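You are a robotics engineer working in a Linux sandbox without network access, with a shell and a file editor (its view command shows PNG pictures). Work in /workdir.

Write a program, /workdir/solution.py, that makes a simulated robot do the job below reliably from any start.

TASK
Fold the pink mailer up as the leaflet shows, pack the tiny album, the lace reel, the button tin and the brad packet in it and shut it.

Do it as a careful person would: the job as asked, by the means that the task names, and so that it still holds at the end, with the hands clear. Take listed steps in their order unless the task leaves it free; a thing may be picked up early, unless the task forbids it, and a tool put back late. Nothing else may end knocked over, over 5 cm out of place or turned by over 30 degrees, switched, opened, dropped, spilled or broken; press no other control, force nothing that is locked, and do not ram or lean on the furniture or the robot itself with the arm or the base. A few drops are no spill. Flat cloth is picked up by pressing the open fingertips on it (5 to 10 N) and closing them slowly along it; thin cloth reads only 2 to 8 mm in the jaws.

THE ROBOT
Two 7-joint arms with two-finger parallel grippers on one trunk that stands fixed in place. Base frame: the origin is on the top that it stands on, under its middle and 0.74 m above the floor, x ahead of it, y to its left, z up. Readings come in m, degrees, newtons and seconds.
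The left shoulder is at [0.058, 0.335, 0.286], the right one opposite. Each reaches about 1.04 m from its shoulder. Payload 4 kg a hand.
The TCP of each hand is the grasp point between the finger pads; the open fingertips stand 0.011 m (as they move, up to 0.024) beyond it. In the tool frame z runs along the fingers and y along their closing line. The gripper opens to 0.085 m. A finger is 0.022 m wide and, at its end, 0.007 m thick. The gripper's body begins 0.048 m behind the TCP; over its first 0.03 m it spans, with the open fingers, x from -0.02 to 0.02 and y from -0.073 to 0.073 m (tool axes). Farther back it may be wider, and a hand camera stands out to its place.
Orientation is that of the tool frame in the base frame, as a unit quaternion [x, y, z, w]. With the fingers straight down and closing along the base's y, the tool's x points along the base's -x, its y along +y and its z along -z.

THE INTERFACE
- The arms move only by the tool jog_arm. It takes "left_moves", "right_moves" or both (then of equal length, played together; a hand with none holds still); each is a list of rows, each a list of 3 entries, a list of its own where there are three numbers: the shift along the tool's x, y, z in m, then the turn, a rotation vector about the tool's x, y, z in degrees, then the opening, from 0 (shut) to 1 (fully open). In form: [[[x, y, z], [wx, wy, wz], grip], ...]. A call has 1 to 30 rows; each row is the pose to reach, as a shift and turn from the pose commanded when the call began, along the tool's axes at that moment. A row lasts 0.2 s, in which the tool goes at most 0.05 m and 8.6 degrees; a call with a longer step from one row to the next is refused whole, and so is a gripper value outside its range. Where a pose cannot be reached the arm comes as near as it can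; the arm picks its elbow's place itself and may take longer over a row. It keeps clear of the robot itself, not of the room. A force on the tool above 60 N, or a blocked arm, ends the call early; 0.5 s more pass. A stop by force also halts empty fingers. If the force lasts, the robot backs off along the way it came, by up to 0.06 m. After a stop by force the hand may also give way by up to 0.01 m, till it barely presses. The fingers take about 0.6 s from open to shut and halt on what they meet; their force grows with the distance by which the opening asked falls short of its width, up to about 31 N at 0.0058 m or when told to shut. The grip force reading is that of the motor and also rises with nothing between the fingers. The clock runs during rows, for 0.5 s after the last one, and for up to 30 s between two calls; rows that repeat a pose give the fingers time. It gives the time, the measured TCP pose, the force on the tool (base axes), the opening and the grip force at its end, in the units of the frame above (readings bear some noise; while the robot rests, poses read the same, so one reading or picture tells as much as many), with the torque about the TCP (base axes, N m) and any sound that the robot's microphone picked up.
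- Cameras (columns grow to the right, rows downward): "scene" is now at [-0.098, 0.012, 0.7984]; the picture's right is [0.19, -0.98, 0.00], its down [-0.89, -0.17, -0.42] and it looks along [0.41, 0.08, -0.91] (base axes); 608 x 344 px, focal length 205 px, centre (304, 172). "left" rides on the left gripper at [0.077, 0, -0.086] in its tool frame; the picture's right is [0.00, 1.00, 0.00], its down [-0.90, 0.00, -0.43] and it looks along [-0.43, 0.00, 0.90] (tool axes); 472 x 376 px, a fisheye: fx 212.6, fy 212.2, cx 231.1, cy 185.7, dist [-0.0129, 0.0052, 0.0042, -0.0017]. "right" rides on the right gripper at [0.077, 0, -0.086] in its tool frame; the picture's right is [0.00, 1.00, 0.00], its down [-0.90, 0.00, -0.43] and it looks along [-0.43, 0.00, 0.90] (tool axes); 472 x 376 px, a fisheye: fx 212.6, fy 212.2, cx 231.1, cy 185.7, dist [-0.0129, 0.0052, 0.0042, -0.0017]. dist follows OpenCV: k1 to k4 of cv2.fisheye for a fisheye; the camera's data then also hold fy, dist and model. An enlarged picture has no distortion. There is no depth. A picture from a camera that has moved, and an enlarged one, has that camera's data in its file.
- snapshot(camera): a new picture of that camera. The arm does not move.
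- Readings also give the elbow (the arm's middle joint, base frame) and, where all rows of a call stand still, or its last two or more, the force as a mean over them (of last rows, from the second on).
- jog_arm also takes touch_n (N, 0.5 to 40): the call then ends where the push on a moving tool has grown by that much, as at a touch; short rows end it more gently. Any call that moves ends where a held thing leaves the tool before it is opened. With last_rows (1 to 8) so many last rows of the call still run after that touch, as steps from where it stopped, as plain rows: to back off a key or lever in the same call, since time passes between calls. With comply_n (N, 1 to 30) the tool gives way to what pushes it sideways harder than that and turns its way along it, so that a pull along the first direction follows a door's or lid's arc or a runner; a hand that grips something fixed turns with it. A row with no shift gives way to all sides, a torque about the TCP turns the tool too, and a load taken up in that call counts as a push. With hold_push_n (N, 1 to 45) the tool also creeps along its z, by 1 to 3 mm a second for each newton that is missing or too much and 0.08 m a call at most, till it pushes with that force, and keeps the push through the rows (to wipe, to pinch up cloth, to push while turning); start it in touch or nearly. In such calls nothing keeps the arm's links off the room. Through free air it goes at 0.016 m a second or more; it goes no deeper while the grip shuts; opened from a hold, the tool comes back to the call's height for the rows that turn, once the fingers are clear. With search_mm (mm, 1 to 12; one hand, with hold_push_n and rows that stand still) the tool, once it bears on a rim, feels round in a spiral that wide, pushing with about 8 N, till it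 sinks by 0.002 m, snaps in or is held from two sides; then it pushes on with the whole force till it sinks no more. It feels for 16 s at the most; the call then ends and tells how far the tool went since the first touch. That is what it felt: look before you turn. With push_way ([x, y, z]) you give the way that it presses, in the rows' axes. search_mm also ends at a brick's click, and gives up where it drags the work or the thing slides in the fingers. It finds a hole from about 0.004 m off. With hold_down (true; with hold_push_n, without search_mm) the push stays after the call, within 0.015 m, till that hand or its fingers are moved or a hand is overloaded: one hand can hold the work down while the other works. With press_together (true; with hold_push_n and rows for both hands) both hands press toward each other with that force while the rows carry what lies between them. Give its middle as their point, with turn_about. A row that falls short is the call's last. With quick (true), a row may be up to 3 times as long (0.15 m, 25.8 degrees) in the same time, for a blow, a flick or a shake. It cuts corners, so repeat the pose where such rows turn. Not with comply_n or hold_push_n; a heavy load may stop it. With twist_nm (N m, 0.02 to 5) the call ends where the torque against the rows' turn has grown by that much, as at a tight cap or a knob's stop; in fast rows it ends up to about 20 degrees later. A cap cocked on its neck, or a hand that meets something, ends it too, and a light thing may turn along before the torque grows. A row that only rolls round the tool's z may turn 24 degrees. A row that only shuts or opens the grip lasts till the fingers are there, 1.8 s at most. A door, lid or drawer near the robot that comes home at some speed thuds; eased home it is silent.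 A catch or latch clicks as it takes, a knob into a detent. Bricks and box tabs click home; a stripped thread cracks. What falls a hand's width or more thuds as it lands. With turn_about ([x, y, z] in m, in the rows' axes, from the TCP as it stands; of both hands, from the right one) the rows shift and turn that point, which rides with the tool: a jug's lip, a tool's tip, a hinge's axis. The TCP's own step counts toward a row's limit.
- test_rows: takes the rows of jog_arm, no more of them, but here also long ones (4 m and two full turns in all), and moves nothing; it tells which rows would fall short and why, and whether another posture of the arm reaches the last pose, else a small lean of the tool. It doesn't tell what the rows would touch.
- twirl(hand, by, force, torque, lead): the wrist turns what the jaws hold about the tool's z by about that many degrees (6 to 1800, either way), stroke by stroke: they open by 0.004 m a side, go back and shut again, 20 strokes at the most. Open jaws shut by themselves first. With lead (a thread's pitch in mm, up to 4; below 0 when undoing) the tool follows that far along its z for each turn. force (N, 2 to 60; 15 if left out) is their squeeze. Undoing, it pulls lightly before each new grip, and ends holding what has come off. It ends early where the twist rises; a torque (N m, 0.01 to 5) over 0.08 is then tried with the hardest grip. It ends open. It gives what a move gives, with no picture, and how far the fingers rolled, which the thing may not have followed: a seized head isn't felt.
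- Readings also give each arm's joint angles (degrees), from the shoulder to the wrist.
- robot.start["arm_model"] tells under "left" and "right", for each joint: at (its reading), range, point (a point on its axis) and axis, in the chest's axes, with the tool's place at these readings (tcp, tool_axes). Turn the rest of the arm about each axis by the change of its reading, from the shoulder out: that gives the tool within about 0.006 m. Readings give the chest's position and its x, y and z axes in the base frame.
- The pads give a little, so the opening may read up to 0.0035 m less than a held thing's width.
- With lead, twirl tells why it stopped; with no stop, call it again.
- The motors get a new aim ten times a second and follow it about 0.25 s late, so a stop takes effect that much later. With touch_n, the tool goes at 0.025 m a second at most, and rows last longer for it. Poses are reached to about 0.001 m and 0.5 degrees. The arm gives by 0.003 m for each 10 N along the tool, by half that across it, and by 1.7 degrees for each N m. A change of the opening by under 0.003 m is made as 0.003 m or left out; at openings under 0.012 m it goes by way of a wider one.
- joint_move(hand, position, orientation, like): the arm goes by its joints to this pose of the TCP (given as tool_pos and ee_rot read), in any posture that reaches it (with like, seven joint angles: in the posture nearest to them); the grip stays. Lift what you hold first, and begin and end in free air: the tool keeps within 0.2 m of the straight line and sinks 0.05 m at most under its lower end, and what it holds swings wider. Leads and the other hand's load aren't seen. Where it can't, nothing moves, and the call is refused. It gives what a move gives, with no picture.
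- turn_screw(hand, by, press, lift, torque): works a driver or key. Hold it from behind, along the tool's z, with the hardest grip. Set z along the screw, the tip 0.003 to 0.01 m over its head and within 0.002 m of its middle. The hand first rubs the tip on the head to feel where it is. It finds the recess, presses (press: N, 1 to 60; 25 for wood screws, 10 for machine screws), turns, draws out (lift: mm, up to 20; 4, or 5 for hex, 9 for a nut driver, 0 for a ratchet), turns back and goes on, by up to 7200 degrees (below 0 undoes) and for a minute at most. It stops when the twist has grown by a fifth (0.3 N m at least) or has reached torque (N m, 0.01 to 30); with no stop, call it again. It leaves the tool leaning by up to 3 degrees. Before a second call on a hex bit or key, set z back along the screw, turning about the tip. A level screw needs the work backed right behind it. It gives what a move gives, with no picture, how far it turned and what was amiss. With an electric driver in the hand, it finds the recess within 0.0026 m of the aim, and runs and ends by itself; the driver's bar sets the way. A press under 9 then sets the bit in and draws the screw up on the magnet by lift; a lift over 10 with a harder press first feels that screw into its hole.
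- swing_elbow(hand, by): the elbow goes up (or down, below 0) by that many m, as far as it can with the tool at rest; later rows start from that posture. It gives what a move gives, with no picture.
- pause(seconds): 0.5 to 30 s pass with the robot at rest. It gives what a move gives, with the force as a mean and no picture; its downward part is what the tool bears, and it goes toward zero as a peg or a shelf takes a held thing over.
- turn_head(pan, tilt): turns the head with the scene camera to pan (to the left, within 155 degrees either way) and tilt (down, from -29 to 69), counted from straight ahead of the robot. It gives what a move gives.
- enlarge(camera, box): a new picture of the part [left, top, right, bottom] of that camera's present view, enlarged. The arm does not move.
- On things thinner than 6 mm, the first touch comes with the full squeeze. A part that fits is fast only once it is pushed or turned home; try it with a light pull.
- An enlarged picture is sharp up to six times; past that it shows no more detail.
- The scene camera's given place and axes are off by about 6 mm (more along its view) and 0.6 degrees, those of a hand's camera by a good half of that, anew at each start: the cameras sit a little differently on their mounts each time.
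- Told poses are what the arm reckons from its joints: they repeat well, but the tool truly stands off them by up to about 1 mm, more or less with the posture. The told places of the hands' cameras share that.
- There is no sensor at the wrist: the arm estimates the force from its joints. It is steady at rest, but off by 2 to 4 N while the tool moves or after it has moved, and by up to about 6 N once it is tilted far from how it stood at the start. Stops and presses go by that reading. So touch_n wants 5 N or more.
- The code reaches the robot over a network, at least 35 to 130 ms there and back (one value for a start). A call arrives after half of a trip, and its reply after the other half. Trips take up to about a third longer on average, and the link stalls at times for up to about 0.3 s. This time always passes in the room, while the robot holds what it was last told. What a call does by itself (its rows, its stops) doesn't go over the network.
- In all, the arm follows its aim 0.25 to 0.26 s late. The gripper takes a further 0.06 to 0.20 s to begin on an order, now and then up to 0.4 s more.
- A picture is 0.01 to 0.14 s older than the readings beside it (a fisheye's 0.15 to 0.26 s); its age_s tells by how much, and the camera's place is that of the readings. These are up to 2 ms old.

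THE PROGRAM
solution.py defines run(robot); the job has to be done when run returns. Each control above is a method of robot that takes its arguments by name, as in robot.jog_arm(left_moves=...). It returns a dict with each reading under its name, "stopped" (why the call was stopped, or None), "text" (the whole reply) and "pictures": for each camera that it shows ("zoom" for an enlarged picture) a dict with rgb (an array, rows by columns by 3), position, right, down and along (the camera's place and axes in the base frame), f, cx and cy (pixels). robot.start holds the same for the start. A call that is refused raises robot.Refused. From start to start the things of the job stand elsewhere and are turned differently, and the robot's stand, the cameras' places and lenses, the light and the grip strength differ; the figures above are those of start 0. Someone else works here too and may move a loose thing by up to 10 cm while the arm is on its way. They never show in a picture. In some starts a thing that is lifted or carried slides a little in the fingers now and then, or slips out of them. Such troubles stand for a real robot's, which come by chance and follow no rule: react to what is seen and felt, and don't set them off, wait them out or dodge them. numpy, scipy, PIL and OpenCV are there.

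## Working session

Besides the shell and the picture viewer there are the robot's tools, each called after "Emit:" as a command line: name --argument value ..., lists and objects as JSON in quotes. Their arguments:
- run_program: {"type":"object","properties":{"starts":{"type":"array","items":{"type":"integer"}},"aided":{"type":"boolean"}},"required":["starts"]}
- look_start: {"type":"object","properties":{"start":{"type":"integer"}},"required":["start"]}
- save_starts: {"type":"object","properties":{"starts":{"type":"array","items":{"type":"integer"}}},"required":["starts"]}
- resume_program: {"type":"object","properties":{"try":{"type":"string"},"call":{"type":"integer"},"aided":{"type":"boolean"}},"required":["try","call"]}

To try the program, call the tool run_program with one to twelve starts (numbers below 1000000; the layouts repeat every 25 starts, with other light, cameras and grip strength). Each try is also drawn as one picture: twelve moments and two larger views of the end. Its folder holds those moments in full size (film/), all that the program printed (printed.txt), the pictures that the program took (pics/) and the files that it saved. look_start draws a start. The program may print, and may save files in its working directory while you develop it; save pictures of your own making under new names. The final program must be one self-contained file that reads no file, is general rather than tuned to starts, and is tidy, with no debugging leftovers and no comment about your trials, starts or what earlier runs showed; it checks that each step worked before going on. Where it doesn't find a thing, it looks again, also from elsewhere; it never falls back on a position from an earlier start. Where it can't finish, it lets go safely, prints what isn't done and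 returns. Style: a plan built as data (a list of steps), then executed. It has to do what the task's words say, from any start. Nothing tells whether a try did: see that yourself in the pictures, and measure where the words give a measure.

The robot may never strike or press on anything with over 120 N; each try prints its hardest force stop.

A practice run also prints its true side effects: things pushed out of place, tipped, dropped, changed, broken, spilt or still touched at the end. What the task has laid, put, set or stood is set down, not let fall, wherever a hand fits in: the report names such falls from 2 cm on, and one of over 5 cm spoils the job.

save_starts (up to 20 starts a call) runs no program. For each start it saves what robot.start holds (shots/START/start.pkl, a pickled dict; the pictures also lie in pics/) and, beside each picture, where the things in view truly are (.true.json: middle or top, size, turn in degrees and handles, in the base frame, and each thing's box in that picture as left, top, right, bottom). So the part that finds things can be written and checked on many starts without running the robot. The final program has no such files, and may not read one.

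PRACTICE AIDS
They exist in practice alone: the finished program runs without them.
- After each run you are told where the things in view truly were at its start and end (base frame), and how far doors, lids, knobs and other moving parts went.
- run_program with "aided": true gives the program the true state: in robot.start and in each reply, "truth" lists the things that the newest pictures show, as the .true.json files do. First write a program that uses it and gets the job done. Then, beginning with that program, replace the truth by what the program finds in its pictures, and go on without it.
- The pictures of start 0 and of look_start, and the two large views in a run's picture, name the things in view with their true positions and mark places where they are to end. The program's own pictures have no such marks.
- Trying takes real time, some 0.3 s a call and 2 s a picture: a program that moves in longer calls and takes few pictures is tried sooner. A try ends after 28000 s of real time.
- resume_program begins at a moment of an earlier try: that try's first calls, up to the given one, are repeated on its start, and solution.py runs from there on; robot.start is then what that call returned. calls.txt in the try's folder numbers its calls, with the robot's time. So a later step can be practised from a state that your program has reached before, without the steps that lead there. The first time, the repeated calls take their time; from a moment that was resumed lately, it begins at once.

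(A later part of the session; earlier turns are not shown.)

```bash
cd /workdir; wc -l src/*; cat src/a_basics.py src/b_arm.py
```

```text
  159 src/a_basics.py
  119 src/b_arm.py
   84 src/c_mailer.py
  329 src/d_vision.py
  111 src/e_goods.py
  300 src/f_strokes.py
  257 src/g_planner.py
  121 src/h_hands.py
  134 src/h_zeyes.py
  334 src/i_job.py
 1948 total
"""Folds the pink mailer, packs the four goods into it and shuts it.

Lengths are in mm and angles in degrees, except at the robot's interface. The mailer's own frame has its
origin under the middle of its floor, x along the front wall, y toward the lid and z up.
"""
import contextlib
import functools
import itertools
from dataclasses import dataclass, field

import cv2
import numpy as np
from scipy import ndimage, sparse
from scipy.sparse.csgraph import dijkstra
from scipy.spatial import cKDTree
from scipy.spatial.transform import Rotation

X, Y, UP = np.eye(3)
SIDES = {-1: "left", 1: "right"}


class GiveUp(Exception):
    """The job cannot be finished; the text says why."""


# ---------------------------------------------------------------- geometry

def vec(*parts):
    return np.array(parts, float)


def norm(v):
    return np.sqrt(np.einsum("...i,...i", v, v))


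def unit(v):
    return v / np.maximum(norm(v), 1e-9)[..., None]


def sin(a):
    return np.sin(np.radians(a))


def cos(a):
    return np.cos(np.radians(a))


def heading(v):
    return np.degrees(np.arctan2(v[..., 1], v[..., 0]))


def toward(a):
    return np.stack([cos(a), sin(a), 0 * np.asarray(a)], -1)


def wrap(a):
    return (a + 180) % 360 - 180


def turn(axis, angle):
    return Rotation.from_rotvec(unit(axis) * np.radians(angle)).as_matrix()


def span(a, b, step):
    """Values from a to b, both included, at most one step apart."""
    return np.linspace(a, b, int(np.ceil(abs(b - a) / step)) + 1)


def grid(*axes):
    return np.stack(np.meshgrid(*axes, indexing="ij"), -1)


def plane(xs, ys, z=0.0):
    return grid(xs, ys, [z])[:, :, 0]


def flat_points(points):
    return np.c_[points, np.zeros(len(points))]


def arc(hinge, out, angle, radius):
    """A point of a flap that lay along `out` and has risen by this angle."""
    return hinge + radius * (out * cos(angle) + UP * sin(angle))


def carry(place, points):
    """Points of a thing in the base frame; its place is (x, y, yaw), or an array of such."""
    place, points = np.asarray(place, float), np.asarray(points, float)
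    x, y, yaw = (place[..., i].reshape(place.shape[:-1] + (1,) * (points.ndim - 1)) for i in range(3))
    c, s = cos(yaw), sin(yaw)
    u, v = points[..., 0], points[..., 1]
    return np.stack([x + c * u - s * v, y + s * u + c * v, points[..., 2] + 0 * x], -1)


def uncarry(place, points):
    return (points - place * vec(1, 1, 0)) @ turn(UP, place[2])


def finger_reach(gap):
    """How far the fingertips stand beyond the TCP."""
    return 24.0 - 0.935 * (56.9 - np.sqrt(57.1 ** 2 - (gap / 2 - 4.9) ** 2))


@dataclass
class Pose:
    """A hand's TCP, its axes and the gap between its fingers."""
    p: np.ndarray
    R: np.ndarray
    gap: float

    def shifted(self, d):
        return Pose(self.p + d, self.R, self.gap)

    def opened(self, gap):
        return Pose(self.p, self.R, gap)

    def at(self, place):
        return Pose(carry(place, self.p), turn(UP, place[2]) @ self.R, self.gap)

    @property
    def tip(self):
        return self.p + self.R[:, 2] * finger_reach(self.gap)


def aimed(tip, fingers, camera, gap=0.0):
    """The pose with the fingertips' middle at tip, the fingers along one way and the camera toward another."""
    z = unit(fingers)
    x = unit(camera - z * (camera @ z))
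    return Pose(tip - z * finger_reach(gap), np.column_stack([x, np.cross(z, x), z]), gap)


def tool(tip, camera, gap=0.0, lean=0 * X, pad=None, back=0.0):
    """A hand that points down, with its body leaning toward `lean` by the angle that is its length.

    With `pad`, the point given is not the middle but on the finger that lies that way: on its pad, or `back` behind it.
    """
    tilt = turn(np.cross(UP, lean), norm(lean))
    pose = aimed(np.asarray(tip, float), tilt @ -UP, tilt @ camera, gap)
    if pad is None:
        return pose
    return pose.shifted(-pose.R[:, 1] * np.sign(pose.R[:, 1] @ pad) * (gap / 2 + back))


def touching(pose, normal):
    """Draws shut fingers back from a surface through their tips' middle, till they just touch it."""
    return pose.shifted(normal * (abs(normal @ pose.R[:, :2]) @ (11, 8)))


def rows_through(start, path, step=48.0):
    """Poses along a path that are near enough to each other for one row each."""
    rows = []
    for a, b in zip([start] + path, path):
        swing = Rotation.from_matrix(a.R.T @ b.R).as_rotvec()
        n = max(1, int(np.ceil(max(norm(b.p - a.p) / step, np.degrees(norm(swing)) / 8.0) - 1e-6)))
        rows += [Pose(a.p + (b.p - a.p) * t, a.R @ Rotation.from_rotvec(swing * t).as_matrix(), b.gap)
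                 for t in np.arange(1, n + 1) / n]
    return rows


# ---------------------------------------------------------------- the arms

HANDS = ("left", "right")
OTHER = {"left": "right", "right": "left"}
SHOULDER = {"left": vec(60, 330, 286), "right": vec(60, -330, 286)}
MIRROR = {"left": vec(-1, 1, 1, 1, 1, 1, 1), "right": vec(1, 1, -1, 1, -1, 1, -1)}
JOINT_LIMIT = vec(175, 126, 175, 145, 175, 117, 175)
UPPER_ARM, FOREARM, HAND = 421.0, 314.0, 309.5
FULL_GAP = 85.0
PARKED, TUCKED, SWUNG_IN = vec(-15, 0, 0, 95, 0, 70, 0), vec(-25, -28, 0, 112, 0, 85, 0), vec(15, 15, 0, 70, 0, 70, 0)

# Balls (x, y, z, radius) that fill a hand, in its tool frame, and the robot's fixed parts, in the base frame.
HAND_BALLS = np.array([(0, 0, 8, 14), (0, 0, -20, 24), (0, 46, -52, 22), (0, -46, -52, 22), (0, 0, -70, 30),
                       (-38, 0, -98, 24), (79, 0, -98, 24), (52, 24, -152, 26), (52, -24, -152, 26),
                       (0, 0, -120, 40), (0, 0, -180, 44), (0, 0, -245, 46), (0, 0, -HAND, 54)], float)
ARM_RADII = np.r_[HAND_BALLS[:, 3], 46, 44, 46, 58, 52, 50, 50]
TRUNK_BALLS = np.array([(10 - z / 4, 0, z, 48 - z / 25) for z in range(40, 760, 60)] + [(-120, 0, 820, 90)], float)
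BASE_BALLS = {hand: np.array([(60, SHOULDER[hand][1], z, 55) for z in (40, 100, 160, 220, 286)], float) for hand in HANDS}


def elbow_for(hand, wrist, swivel=0.0):
    """The elbow's place, swung this far from the top about the line from shoulder to wrist."""
    line = wrist - SHOULDER[hand]
    reach, way = norm(line)[..., None], unit(line)
    along = np.clip((UPPER_ARM ** 2 - FOREARM ** 2 + reach ** 2) / (2 * reach), 1 - UPPER_ARM, UPPER_ARM - 1)
    top = unit(UP - way * way[..., 2:])
    side = top * cos(swivel) + np.cross(way, top) * sin(swivel)
    return SHOULDER[hand] + way * along + side * np.sqrt(UPPER_ARM ** 2 - along ** 2)


def euler_zyz(R, flip):
    a, b, c = np.degrees([np.arctan2(R[1, 2], R[0, 2]), np.arccos(np.clip(R[2, 2], -1, 1)), np.arctan2(R[2, 1], -R[2, 0])])
    return wrap(vec(a + 180, -b, c + 180) if flip else vec(a, b, c))


def joints_for(hand, pose, swivel=0.0, flip=False):
    wrist = pose.p - pose.R[:, 2] * HAND
    elbow = elbow_for(hand, wrist, swivel)
    upper, fore = unit(elbow - SHOULDER[hand]), unit(wrist - elbow)
    hinge = unit(np.cross(upper, fore))
    shoulder, forearm = (np.column_stack([np.cross(hinge, link), hinge, link]) for link in (upper, fore))
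    first = min(euler_zyz(shoulder, False), euler_zyz(shoulder, True), key=lambda a: abs(a[2]))
    last = euler_zyz(forearm.T @ pose.R * [-1, -1, 1], flip)
    return np.r_[first, np.degrees(np.arccos(upper @ fore)), last] * MIRROR[hand]


def postures_for(hand, pose):
    return np.array([joints_for(hand, pose, swivel, flip) for flip in (False, True) for swivel in range(-60, 61, 15)])


def chain(hand, joints):
    """The places of the joints and the TCP, the joints' axes and the tool's axes, for arrays of joint angles."""
    c, s = (f(joints * MIRROR[hand])[..., None] for f in (cos, sin))
    x, y, z, p = (np.broadcast_to(v, joints.shape[:-1] + (3,)) for v in (X, Y, UP, SHOULDER[hand]))
    places, axes = [p], []
    for i, link in enumerate((0, 0, UPPER_ARM, 0, FOREARM, 0, HAND)):
        ci, si = c[..., i, :], s[..., i, :]
        axes.append((y if i % 2 else z) * MIRROR[hand][i])
        if i % 2:
            z, x = ci * z + si * x, ci * x - si * z
        else:
            x, y = ci * x + si * y, ci * y - si * x
        places.append(places[-1] + z * link)
    return np.stack(places, -2), np.stack(axes, -2), np.stack([-x, -y, z], -1)


def follow(hand, joints, rows):
    """The joint angles (posture, row, joint) as the robot jogs through rows with the least joint motion."""
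    track = []
    for pose in rows:
        for share in (0.5, 1, 1):
            places, axes, R = chain(hand, joints)
            miss = np.c_[(pose.p - places[:, 7]) / 1000, Rotation.from_matrix(pose.R @ R.transpose(0, 2, 1)).as_rotvec()]
            Jt = np.concatenate([np.cross(axes, places[:, 7:] - places[:, :7]) / 1000, axes], -1)
            push = np.linalg.solve(Jt.transpose(0, 2, 1) @ Jt + 1e-4 * np.eye(6), miss[..., None] * share)
            joints = joints + np.degrees(Jt @ push)[..., 0]
        track.append(joints)
    return np.stack(track, 1)


def arm_balls(hand, joints):
    """The middles of the balls, of sizes ARM_RADII, that fill an arm."""
    places, _, R = chain(hand, joints)
    elbow, wrist, tcp = (places[..., i, None, :] for i in (3, 5, 7))
    return np.concatenate([tcp + np.einsum("...ij,nj->...ni", R, HAND_BALLS[:, :3]),
                           wrist + (elbow - wrist) * vec(0.25, 0.5, 0.75, 1)[:, None],
                           elbow + (SHOULDER[hand] - elbow) * vec(0.2, 0.45, 0.7)[:, None]], -2)


def gaps(middles, radii, others, other_radii):
    """The least gap between two sets of balls; leading axes broadcast."""
    return (norm(middles[..., :, None, :] - others[..., None, :, :]) - radii[:, None] - other_radii).min((-1, -2))


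def self_room(hand, joints):
    """How far an arm is from its joints' stops (3 mm a degree) and from the robot's fixed parts."""
    balls = arm_balls(hand, joints)
    fixed, own = np.r_[TRUNK_BALLS, BASE_BALLS[OTHER[hand]]], BASE_BALLS[hand]
    return np.min([3 * (JOINT_LIMIT - abs(joints)).min(-1), 3 * (abs(joints[..., 3]) - 20),
                   gaps(balls, ARM_RADII, fixed[:, :3], fixed[:, 3]),
                   gaps(balls[..., :-5, :], ARM_RADII[:-5], own[:, :3], own[:, 3])], 0)


def posture_unease(joints):
    """A small cost for a swung elbow and a turned-over wrist, which take long to get to, and a straight wrist, which drifts."""
    return abs(joints[..., 2]) / 10 + np.maximum(abs(joints[..., 4]) - 80, 0) / 6 + np.maximum(22 - abs(joints[..., 5]), 0)


def rough_arm(hand, tcp, fingers):
    """For arrays of TCPs and finger directions: a quick self_room with the elbow on top, and balls of 48 mm along the arm."""
    wrist = tcp - fingers * HAND
    elbow = elbow_for(hand, wrist)
    reach = norm(wrist - SHOULDER[hand])
    bend = np.degrees(np.arccos(np.clip((unit(wrist - elbow) * fingers).sum(-1), -1, 1)))
    balls = np.stack([tcp - fingers * 170, wrist, (wrist + elbow) / 2, elbow], -2)
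    posts = [norm(balls[..., :3, :2]).min(-1) - 98] + [norm(balls[..., :2, :2] - s[:2]).min(-1) - 110 for s in SHOULDER.values()]
    return np.min([reach - 250, 2 * (718 - reach), 3 * (116 - bend)] + posts, 0), balls
```

```bash
cd /workdir; cat src/c_mailer.py src/f_strokes.py
```

```text
# ---------------------------------------------------------------- the mailer

CARD = 3.0


def both_halves(half):
    return half + [(-x, y) for x, y in half[::-1]]


def make_panels():
    """For each panel: the panel it hangs on, a point of its crease, the way it lies from there, and its flat outline."""
    panels = {
        "floor": (None, (0, 0), Y, both_halves([(108.4, -66.5), (108.4, 66.5)])),
        "front wall": ("floor", (0, -66.5), -Y,
                       both_halves([(106.5, -66.5), (106.5, -131.5), (11, -131.5), (8, -124), (1, -121)])),
        "back wall": ("floor", (0, 66.5), Y, both_halves([(106.5, 66.5), (106.5, 131.5)])),
        "lid": ("back wall", (0, 131.5), Y, both_halves([(98.5, 131.5), (98.5, 262)])),
        "tuck": ("lid", (0, 261.2), Y, both_halves([(93, 261.2), (93, 300), (90, 311), (82, 318.5), (71, 321.5)])),
    }
    ear = [(105, 69.5), (165, 69.5), (168.3, 73), (168.3, 113.5), (144, 127), (105, 130)]
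    wing = [(97, 134), (107, 136), (117, 140.5), (129, 151), (141, 166.5), (153.7, 189.5), (153.7, 236), (97, 256.5)]
    for s, side in SIDES.items():
        for name, parent, crease, outline in (
                ("front ear", "front wall", 105, [(x, -y) for x, y in ear]),
                ("back ear", "back wall", 105, ear),
                ("outer wall", "floor", 108.4, [(108.4, -68), (173.2, -68), (173.2, 68), (108.4, 68)]),
                ("wall top", side + " outer wall", 173.2, [(173.2, -64), (180, -64), (180, 64), (173.2, 64)]),
                ("inner wall", side + " wall top", 180, [(180, -64), (244.5, -61), (244.5, 61), (180, 64)]),
                ("wing", "lid", 97, wing)):
            panels[f"{side} {name}"] = (parent, (s * crease, 0), s * X, [(s * x, y) for x, y in outline])
    return panels


def rim_of(outline, step=7.0):
    """Points along an outline, counter-clockwise, with their outward directions; corners have none."""
    corners = flat_points(outline)
    if np.cross(corners, np.roll(corners, -1, 0))[:, 2].sum() < 0:
        corners = corners[::-1]
    points, outward = [], []
    for a, b in zip(corners, np.roll(corners, -1, 0)):
        for t in span(0, 1, step / norm(b - a))[:-1]:
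            points.append(a + (b - a) * t)
            outward.append(np.cross(unit(b - a), UP) * (t > 0))
    return np.array(points), np.array(outward)


def face_of(outline, step=18.0):
    """Points spread over the inside of an outline."""
    outline = np.float32(outline)
    points = plane(*(span(a + 3, b - 3, step) for a, b in zip(outline.min(0), outline.max(0)))).reshape(-1, 3)
    return points[[cv2.pointPolygonTest(outline, (x, y), True) > 2 for x, y, _ in points]]


PANELS = make_panels()
RIMS = {name: rim_of(panel[3]) for name, panel in PANELS.items()}
FACES = {name: face_of(panel[3]) for name, panel in PANELS.items()}
HINGES = np.array([np.cross(panel[2], UP) for panel in PANELS.values()])
FLAT = dict.fromkeys(PANELS, 0.0)


def swing_range(name):
    """The angles at which a panel can be met."""
    return {"ear": (-72, 124), "wing": (-28, 124), "tuck": (-8, 120), "lid": (-16, 92)}.get(name.split()[-1], (-2, 114))


def folded(angles):
    """The turns and the shifts, one for each panel, that bring its flat points to their place in the mailer's frame."""
    folds = Rotation.from_rotvec(HINGES * np.radians([angles[name] for name in PANELS])[:, None]).as_matrix()
    frames = {None: (np.eye(3), UP * CARD / 2)}
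    for fold, (name, (parent, crease, _, _)) in zip(folds, PANELS.items()):
        (R, t), crease = frames[parent], vec(*crease, 0)
        frames[name] = (R @ fold, t + R @ (crease - fold @ crease))
    return tuple(np.array([frames[name][k] for name in PANELS]) for k in (0, 1))


def cloud(angles, names=PANELS):
    """Points all over the named panels, in the mailer's frame."""
    return np.concatenate([FACES[name] @ R.T + t for R, t, name in zip(*folded(angles), PANELS) if name in names])


def outline_cloud(angles):
    return np.concatenate([RIMS[name][0][::4] @ R.T + t for R, t, name in zip(*folded(angles), PANELS)])


# ---------------------------------------------------------------- strokes, in the mailer's frame
# Each begins and ends in free air. s is the side that the hand works from: -1 left, 1 right.
# A crease springs back by about half, so flaps are folded far past their place and held there a moment.

ROLL_AT = 2.0


@dataclass
class Move:
    poses: list
    step: float = 48.0      # the longest way in a row
    dwell: float = 0.0      # seconds of rest afterwards
    press: float = 0.0      # if given, the hand bears down with this force all the while


def hook(crease, out, length, camera, end, slant=0 * X):
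    """Presses a pad on the cut edge of a flat flap and lifts it by that, so that it stays off the table."""
    def at(angle, beyond, z=0.0):
        tip = arc(crease, out, angle, length + beyond) + UP * (z + 11 * sin(norm(slant)))
        return tool(tip, camera, 40, out * 8 + slant, pad=out)

    return [Move([at(0, 12, 60), at(0, 7, 6)]), Move([at(0, 6, 2), at(0, 6)], 3),
            Move([at(0, -11)] * 2 + [at(a, -11) for a in span(5, end, 5)], 5),
            Move([at(a, -11) for a in span(end, 60, 10)] + [at(55, 12), at(50, 32), at(50, 32, 40)], 20)]


def push_front_wall(s, x, aside, outward, start, end, dwell):
    def at(angle, radius=50):
        lean = s * X * aside - Y * max(outward, np.interp(angle, [60, 130], [22, 0]))
        normal = arc(0 * X, -Y, angle - 90, 1)
        return touching(tool(arc(vec(s * x, -66.5, 1.5), -Y, angle, radius) + normal * 1.5, s * X, 0, lean), normal)

    outside = at(start).shifted(-Y * 25)
    return [Move([outside.shifted(UP * 70), outside]), Move([at(a) for a in span(start, end, 10)], 20, dwell),
            Move([at(a) for a in span(end, 70, 15)] + [at(70, 100)])]


def push_back_wall(s, start, end, dwell, leave):
    """Comes in from the side, under the lid where it hangs over the table's edge, and sweeps it up clear of the wing."""
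    def at(angle):
        up, back = arc(0 * X, Y, angle, 1), arc(0 * X, Y, angle - 90, 1)
        rise, tilt = np.interp(angle, [0, 45, 100, 150], [0, 18, 35, 20]), np.interp(angle, [0, 45, 90, 150], [-22, 10, 25, 62])
        body = (s * X * cos(rise) + up * sin(rise)) * cos(tilt) + back * sin(tilt)
        touch = vec(s * 80, 66.5, 1.5) + up * np.interp(angle, [25, 90, 125], [155, 100, 52]) + back * 1.5
        return touching(aimed(touch, -body, back), back)

    before, after = at(start).shifted(s * X * 100), at(leave).shifted(s * X * 100)
    return [Move([before.shifted(UP * max(20, 60 - before.tip[2])), before]),
            Move([at(a) for a in span(start, end, 8)], dwell=dwell),
            Move([at(a) for a in span(end, leave, 10)] + [after, after.shifted(UP * 30 + s * X * 20)])]


def swing(s, w, angle):
    """For a flap on an upright crease of the front (w = -1) or back (1): the way it points and the way it moves."""
    return s * X * cos(angle) - w * Y * sin(angle), -s * X * sin(angle) - w * Y * cos(angle)


def fold_ear(s, w):
    """The hand turns with the ear, so that its flat side passes the lid and the other ear."""
    def at(angle, radius=42, z=14):
        along, ahead = swing(s, w, angle)
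        if w > 0:
            lean = s * X * np.interp(angle, [0, 60, 150], [45, 40, 16]) - Y * np.interp(angle, [0, 90, 150], [0, 10, 20])
            z += np.interp(angle, [40, 120], [18, 0])
        else:
            lean = s * X * 8 - ahead * 10
        camera = swing(s, 1, np.interp(angle, [0, 90], [0, 90]))[0]
        return touching(tool(vec(s * 105, w * 66.5, z) + along * radius - ahead * 2, camera, 0, lean), -ahead)

    start, entry = (-40, [at(-40, 110, 70), at(-40, 110)]) if w > 0 else (-68, [at(-68, 42, 105)])
    return [Move(entry + [at(a) for a in span(start, 155, 15)], dwell=3),
            Move([at(a) for a in span(155, 60, 15)] + [at(60, 42, 60), at(60, 60, 100)])]


def latch_side_wall(s):
    """Squeezes the inner wall against the outer one, leans over, and presses the ridge with the palm.

    A tight grip sets the tabs over their slots; once they are started, a looser one lets them slide home and click.
    """
    def at(gap, z, lean=36, x=105.0):
        pose = tool(vec(s * x, ROLL_AT, z), -Y, gap, -Y * lean)
        return pose.shifted(pose.R[:, 2] * 18)

    closing = [at(36, 49, 6, 92.5), at(28, 46, 6, 96.5), at(20, 44, 6, 100.5), at(14, 43, 6), at(14, 43, 6), at(14, 43)]
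    push = [Move([at(14, 28)] * 6 + [at(0, 28)] * 4, press=15), Move([at(0, 28)] * 9 + [at(8, 28)] * 7, press=44)]
    return [Move(closing), Move([at(14, 28)], 4), *push, *push, Move([at(8, 44)] + [at(36, 52)] * 3 + [at(36, 145)])]


def roll_side_wall(s):
    """Stands the side up and rolls its inner wall over the ears."""
    out = s * X

    def lift(angle):
        lean = out * np.interp(angle, [30, 100], [45, 22]) - Y * np.interp(angle, [20, 70], [0, 6])
        return tool(arc(vec(s * 108.4, ROLL_AT, 0), out, angle, 112), -Y, 0, lean, pad=-out, back=9)

    def roll(angle, gap):
        touch = arc(vec(s * 105, ROLL_AT, 70), out, angle, 45) + arc(0 * X, out, angle - 90, 3)
        lean = out * np.interp(angle, [90, 180, 230], [25, 5, 0]) - Y * 6
        return tool(touch, -Y, gap, lean, pad=-out, back=9 * np.clip(2 * sin(angle), 0, 1))

    outside = lift(8.3).shifted(out * 45)
    rolling = ((140, 0), (155, 10), (160, 35), (165, 62), (185, 62), (200, 60), (215, 54), (228, 46))
    return [Move([outside.shifted(UP * 60), outside]),
            Move([lift(a) for a in span(8.3, 105, 7)], 22),
            Move([roll(*state) for state in rolling], 10)] + latch_side_wall(s)


def reroll_side_wall(s):
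    """For a side that has sprung open again: the outer finger stands it up, then the inner one sweeps the inner wall down."""
    def at(angle, lean, gap):
        return tool(arc(vec(s * 110, ROLL_AT, 0), s * X, angle, 56), -Y, gap, s * X * lean - Y * 6, pad=s * X)

    states = ((25, 55, 85), (60, 42, 85), (90, 25, 70), (90, 0, 44))
    outside = at(*states[0]).shifted(s * X * 30)
    return [Move([outside.shifted(UP * 80), outside]), Move([at(*state) for state in states], 12)] + latch_side_wall(s)


def on_lid(lid, from_tuck=0.0):
    """A point on the lid's middle line, this far short of the tuck's crease; the lid stands upright at 0 and is shut at 90."""
    return vec(0, 66.5, 66.5) + lid_way(lid) * (129.7 - from_tuck)


def lid_way(angle):
    return UP * cos(angle) - Y * sin(angle)


def bend_tuck(s):
    """Pinches the tuck from the side and twists it about its crease."""
    def at(angle, gap, beside=0):
        return aimed(on_lid(-3) + lid_way(angle) * 30 + s * X * (64 + beside), -s * X, -lid_way(angle), gap)

    return [Move([at(0, 40, 70), at(0, 40)] + [at(0, 0)] * 4 + [at(a, 0) for a in span(0, 122, 7)]),
            Move([at(a, 0) for a in span(122, 65, 7)] + [at(65, 30)] * 3 + [at(65, 30, 110)])]


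def fold_wing(s, lid):
    """Pushes low down and far out, so that the wing's crease yields before the lid's; the lid still gives a little."""
    def at(angle, beyond=0):
        along, ahead = swing(s, 1, angle)
        radius, height = np.interp(angle, [0, 90, 130], [49, 46, 44]) + beyond, np.interp(angle, [60, 130], [44, 55])
        tipped = turn(X, lid + np.interp(angle, [0, 30, 70, 110], [0, 8, 8, 0]))
        lean = s * X * np.interp(angle, [0, 90], [30, 45]) - Y * np.interp(angle, [0, 90, 150], [0, 10 + lid / 2, 30 + lid / 2])
        return tool(vec(s * 97, 66.5, 66.5) + tipped @ (UP * height + along * radius - ahead * 13), s * X, 0, lean)

    return [Move([at(-45, 65)] + [at(a) for a in span(-45, 176, 12)], dwell=4),
            Move([at(a) for a in span(176, 60, 12)] + [at(60, 55)])]


def shut_lid(s):
    """Tips the lid forward, straddles its corner to bend the tuck behind the front wall, and pushes it home."""
    def rear_pad(lid, from_tuck, gap, lean):
        return tool(on_lid(lid, from_tuck) + lid_way(lid - 90) * 1.5 - s * X * 25, s * X, gap, Y * lean, pad=Y)

    def straddle(lid, tuck, on_tuck):
        rear = on_lid(lid, 45) + lid_way(lid - 90) * 1.5
        front = on_lid(lid) + lid_way(lid + tuck) * on_tuck + lid_way(lid + tuck - 90) * 1.5
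        lean = np.degrees(np.arctan2(rear[2] - front[2], rear[1] - front[1]))
        return tool((rear + front) / 2 - s * X * 25, s * X, norm(rear - front), -Y * lean)

    first, last = rear_pad(-16, 25, 85, 20), rear_pad(93, 30, 65, 8)
    return [Move([first.shifted(UP * 95), first]),
            Move([rear_pad(a, 25, 85, 20) for a in span(-16, 32, 6)], 15),
            Move([straddle(32, 63, 45)], 8),
            Move([straddle(a, 63, 42) for a in span(32, 45, 5)]
                 + [straddle(45, a, np.interp(a, [60, 110], [42, 33])) for a in span(63, 110, 5)], 15),
            Move([straddle(a, 110, 33) for a in span(50, 73, 5)]
                 + [rear_pad(72, 45, 56, -10), rear_pad(72, 40, 65, 0)] + [rear_pad(a, 30, 65, 8) for a in span(73, 93, 5)], 6),
            Move([last.shifted(UP * 100)], 25)]


def pinch_front_wall(s, lean, gap):
    return tool(vec(s * 35, -66.5, 33), s * X, gap, s * X * lean)


@functools.cache
def holders(x, y, ways, leans):
    """Shut fingers just over flat card, to hold the mailer down, leaning these ways by these angles."""
    return [touching(tool(vec(x, y, CARD + 1), toward(way), 0, toward(way) * lean), UP) for lean in leans for way in ways]


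def wall_holder(s, camera):
    """The lower pad of a slanted hand just over a finished side wall."""
    return tool(vec(s * 106, 0, 71), camera, 35, s * X * 55, pad=-s * X)


def set_in(slot, camera, lean, gap, z=0.0):
    """The grip on a good that lies at its slot, or this far over it."""
    return tool(vec(*slot, CARD + GRIP_HEIGHT + z), camera, gap, -Y * lean)


# ---------------------------------------------------------------- the plan

@dataclass
class Way:
    """One way to do a step: a stroke, the poses in which the other hand may hold, and what it needs of the table.

    `when` names a panel and the range of its angle that the stroke is made for.
    """
    moves: list
    holders: list = field(default_factory=list)
    on_table: list = field(default_factory=list)
    off_table: list = field(default_factory=list)
    grip: tuple = None
    when: tuple = ("floor", -1, 1)

    def suits(self, angles):
        panel, low, high = self.when
        return low <= angles[panel] < high

    @property
    def poses(self):
        return [pose for move in self.moves for pose in move.poses]


@dataclass
class Step:
    """A fold is done once its panels stand at their `least` angles, from which they may then sag by `slack`.

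    `leaves` are the angles that it should leave, and `mishaps` others that it may.
    A packing step is done once its good lies in the mailer.
    """
    name: str
    ways: list
    least: dict = field(default_factory=dict)
    leaves: dict = field(default_factory=dict)
    slack: float = 8.0
    good: str = None
    needed: bool = True
    mishaps: tuple = ()


def make_plan(first):
    """The steps in the leaflet's order; `first` is the side that goes first."""
    both = (first, -first)

    def near_back(s):
        return holders(s * 45, 50, (90, 45, 135, 0, 180), (16, 33))

    def inside(s, x=52, y=-8):
        return holders(s * x, y, (90 - s * 90,), (10, 22))

    @functools.cache
    def on_wall(s):
        return [wall_holder(s, Y), wall_holder(s, -Y)]

    def beyond_edge(s):
        return [(s * 70, 130), (s * 280, 130)]

    def ears(wall, angle):
        return {f"{side} {wall} ear": angle for side in SIDES.values()}

    front_pushes = ((60, 15, 0), (60, 10, 25), (50, 35, 12), (10, 0, 0), (10, 0, 28))
    plan = [
        Step("hook the front wall up",
             [Way(hook(vec(s * x, -66.5, 0), -Y, 65, c * X, 110, s * X * slant), near_back(s))
              for x, slant in ((45, 0), (75, 13)) for s in both for c in both],
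             {"front wall": 36}, {"front wall": 52}),
        Step("fold the front wall",
             [Way(push_front_wall(-s, *push, 30, 172, 5), near_back(s)) for push in front_pushes for s in both],
             {"front wall": 82}, {"front wall": 92, **ears("front", -40)}, 25),
        Step("lift the back wall",
             [Way(push_back_wall(s, -18, 100, 0, 15), inside(-s, 30, -10), [], beyond_edge(s)) for s in both], {"back wall": 28}, {"back wall": 42}),
        Step("fold the back wall",
             [Way(push_back_wall(s, 10, 158, 22, 60), holders(-s * 212, 0, (90 + s * 90, 90, -90), (8, 25)),
                  [(-s * 212, 20)], beyond_edge(s)) for s in both],
             {"back wall": 82}, {"back wall": 90, "lid": -3, **ears("back", -12)}, 25),
    ]
    for s in both:
        for w, wall in ((1, "back"), (-1, "front")):
            ear = f"{SIDES[s]} {wall} ear"
            plan.append(Step(f"fold the {ear} in", [Way(fold_ear(s, w), inside(-s))], {ear: 62}, {ear: 88}))
    plan += [
        Step("square the front wall", [Way(push_front_wall(s, 60, 15, 0, 60, 102, 0.5), inside(-s)) for s in both],
             {"front wall": 86}, {"front wall": 90}, needed=False),
    ]
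    for s in both:
        outer, top, inner = (f"{SIDES[s]} {part}" for part in ("outer wall", "wall top", "inner wall"))
        flap = [(s * 244, 0)]
        plan += [
            Step(f"hook the {inner} up", [Way(hook(vec(s * 176.6, 0, 0), s * X, 68, -Y, 60), inside(-s), flap)], {inner: 14}, {inner: 24}),
            Step(f"roll the {SIDES[s]} side in",
                 [Way(roll_side_wall(s), inside(-s), when=(inner, -90, 50)), Way(reroll_side_wall(s), inside(-s), when=(inner, 50, 180))],
                 {outer: 84, top: 65}, dict.fromkeys((outer, top, inner, "front wall", "back wall"), 89),
                 mishaps=({outer: 50, top: 37, inner: 70}, {outer: 14, top: 10, inner: 75})),
        ]
    for name, good in GOODS.items():
        stops = ((good.slot[0], -45), CARRY_HEIGHT + 10), (good.slot, CARRY_HEIGHT), (good.slot, 0)
        ways = [Way([Move([set_in(spot, c * Y, lean, good.width + 7, z) for spot, z in stops])], grip=(c, lean))
                for c, lean in good.grips]
        plan.append(Step(f"pack the {name}", ways, good=name))
    plan.append(Step("bend the tuck", [Way(bend_tuck(s), on_wall(-s)) for s in both], {"tuck": 50}, {"tuck": 63}))
    for s in both:
        wing = f"{SIDES[s]} wing"
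        ways = [Way(fold_wing(s, lid), on_wall(-s), when=("lid", low, high)) for lid, low, high in ((0, -90, 8), (15, 8, 22), (29, 22, 180))]
        plan.append(Step(f"fold the {wing} in", ways, {wing: 83}, {wing: 91}))
    plan.append(Step("shut the lid", [Way(shut_lid(s), on_wall(-s)) for s in both], {"lid": 86, "tuck": 78}, {"lid": 91, "tuck": 90}))
    return plan
```

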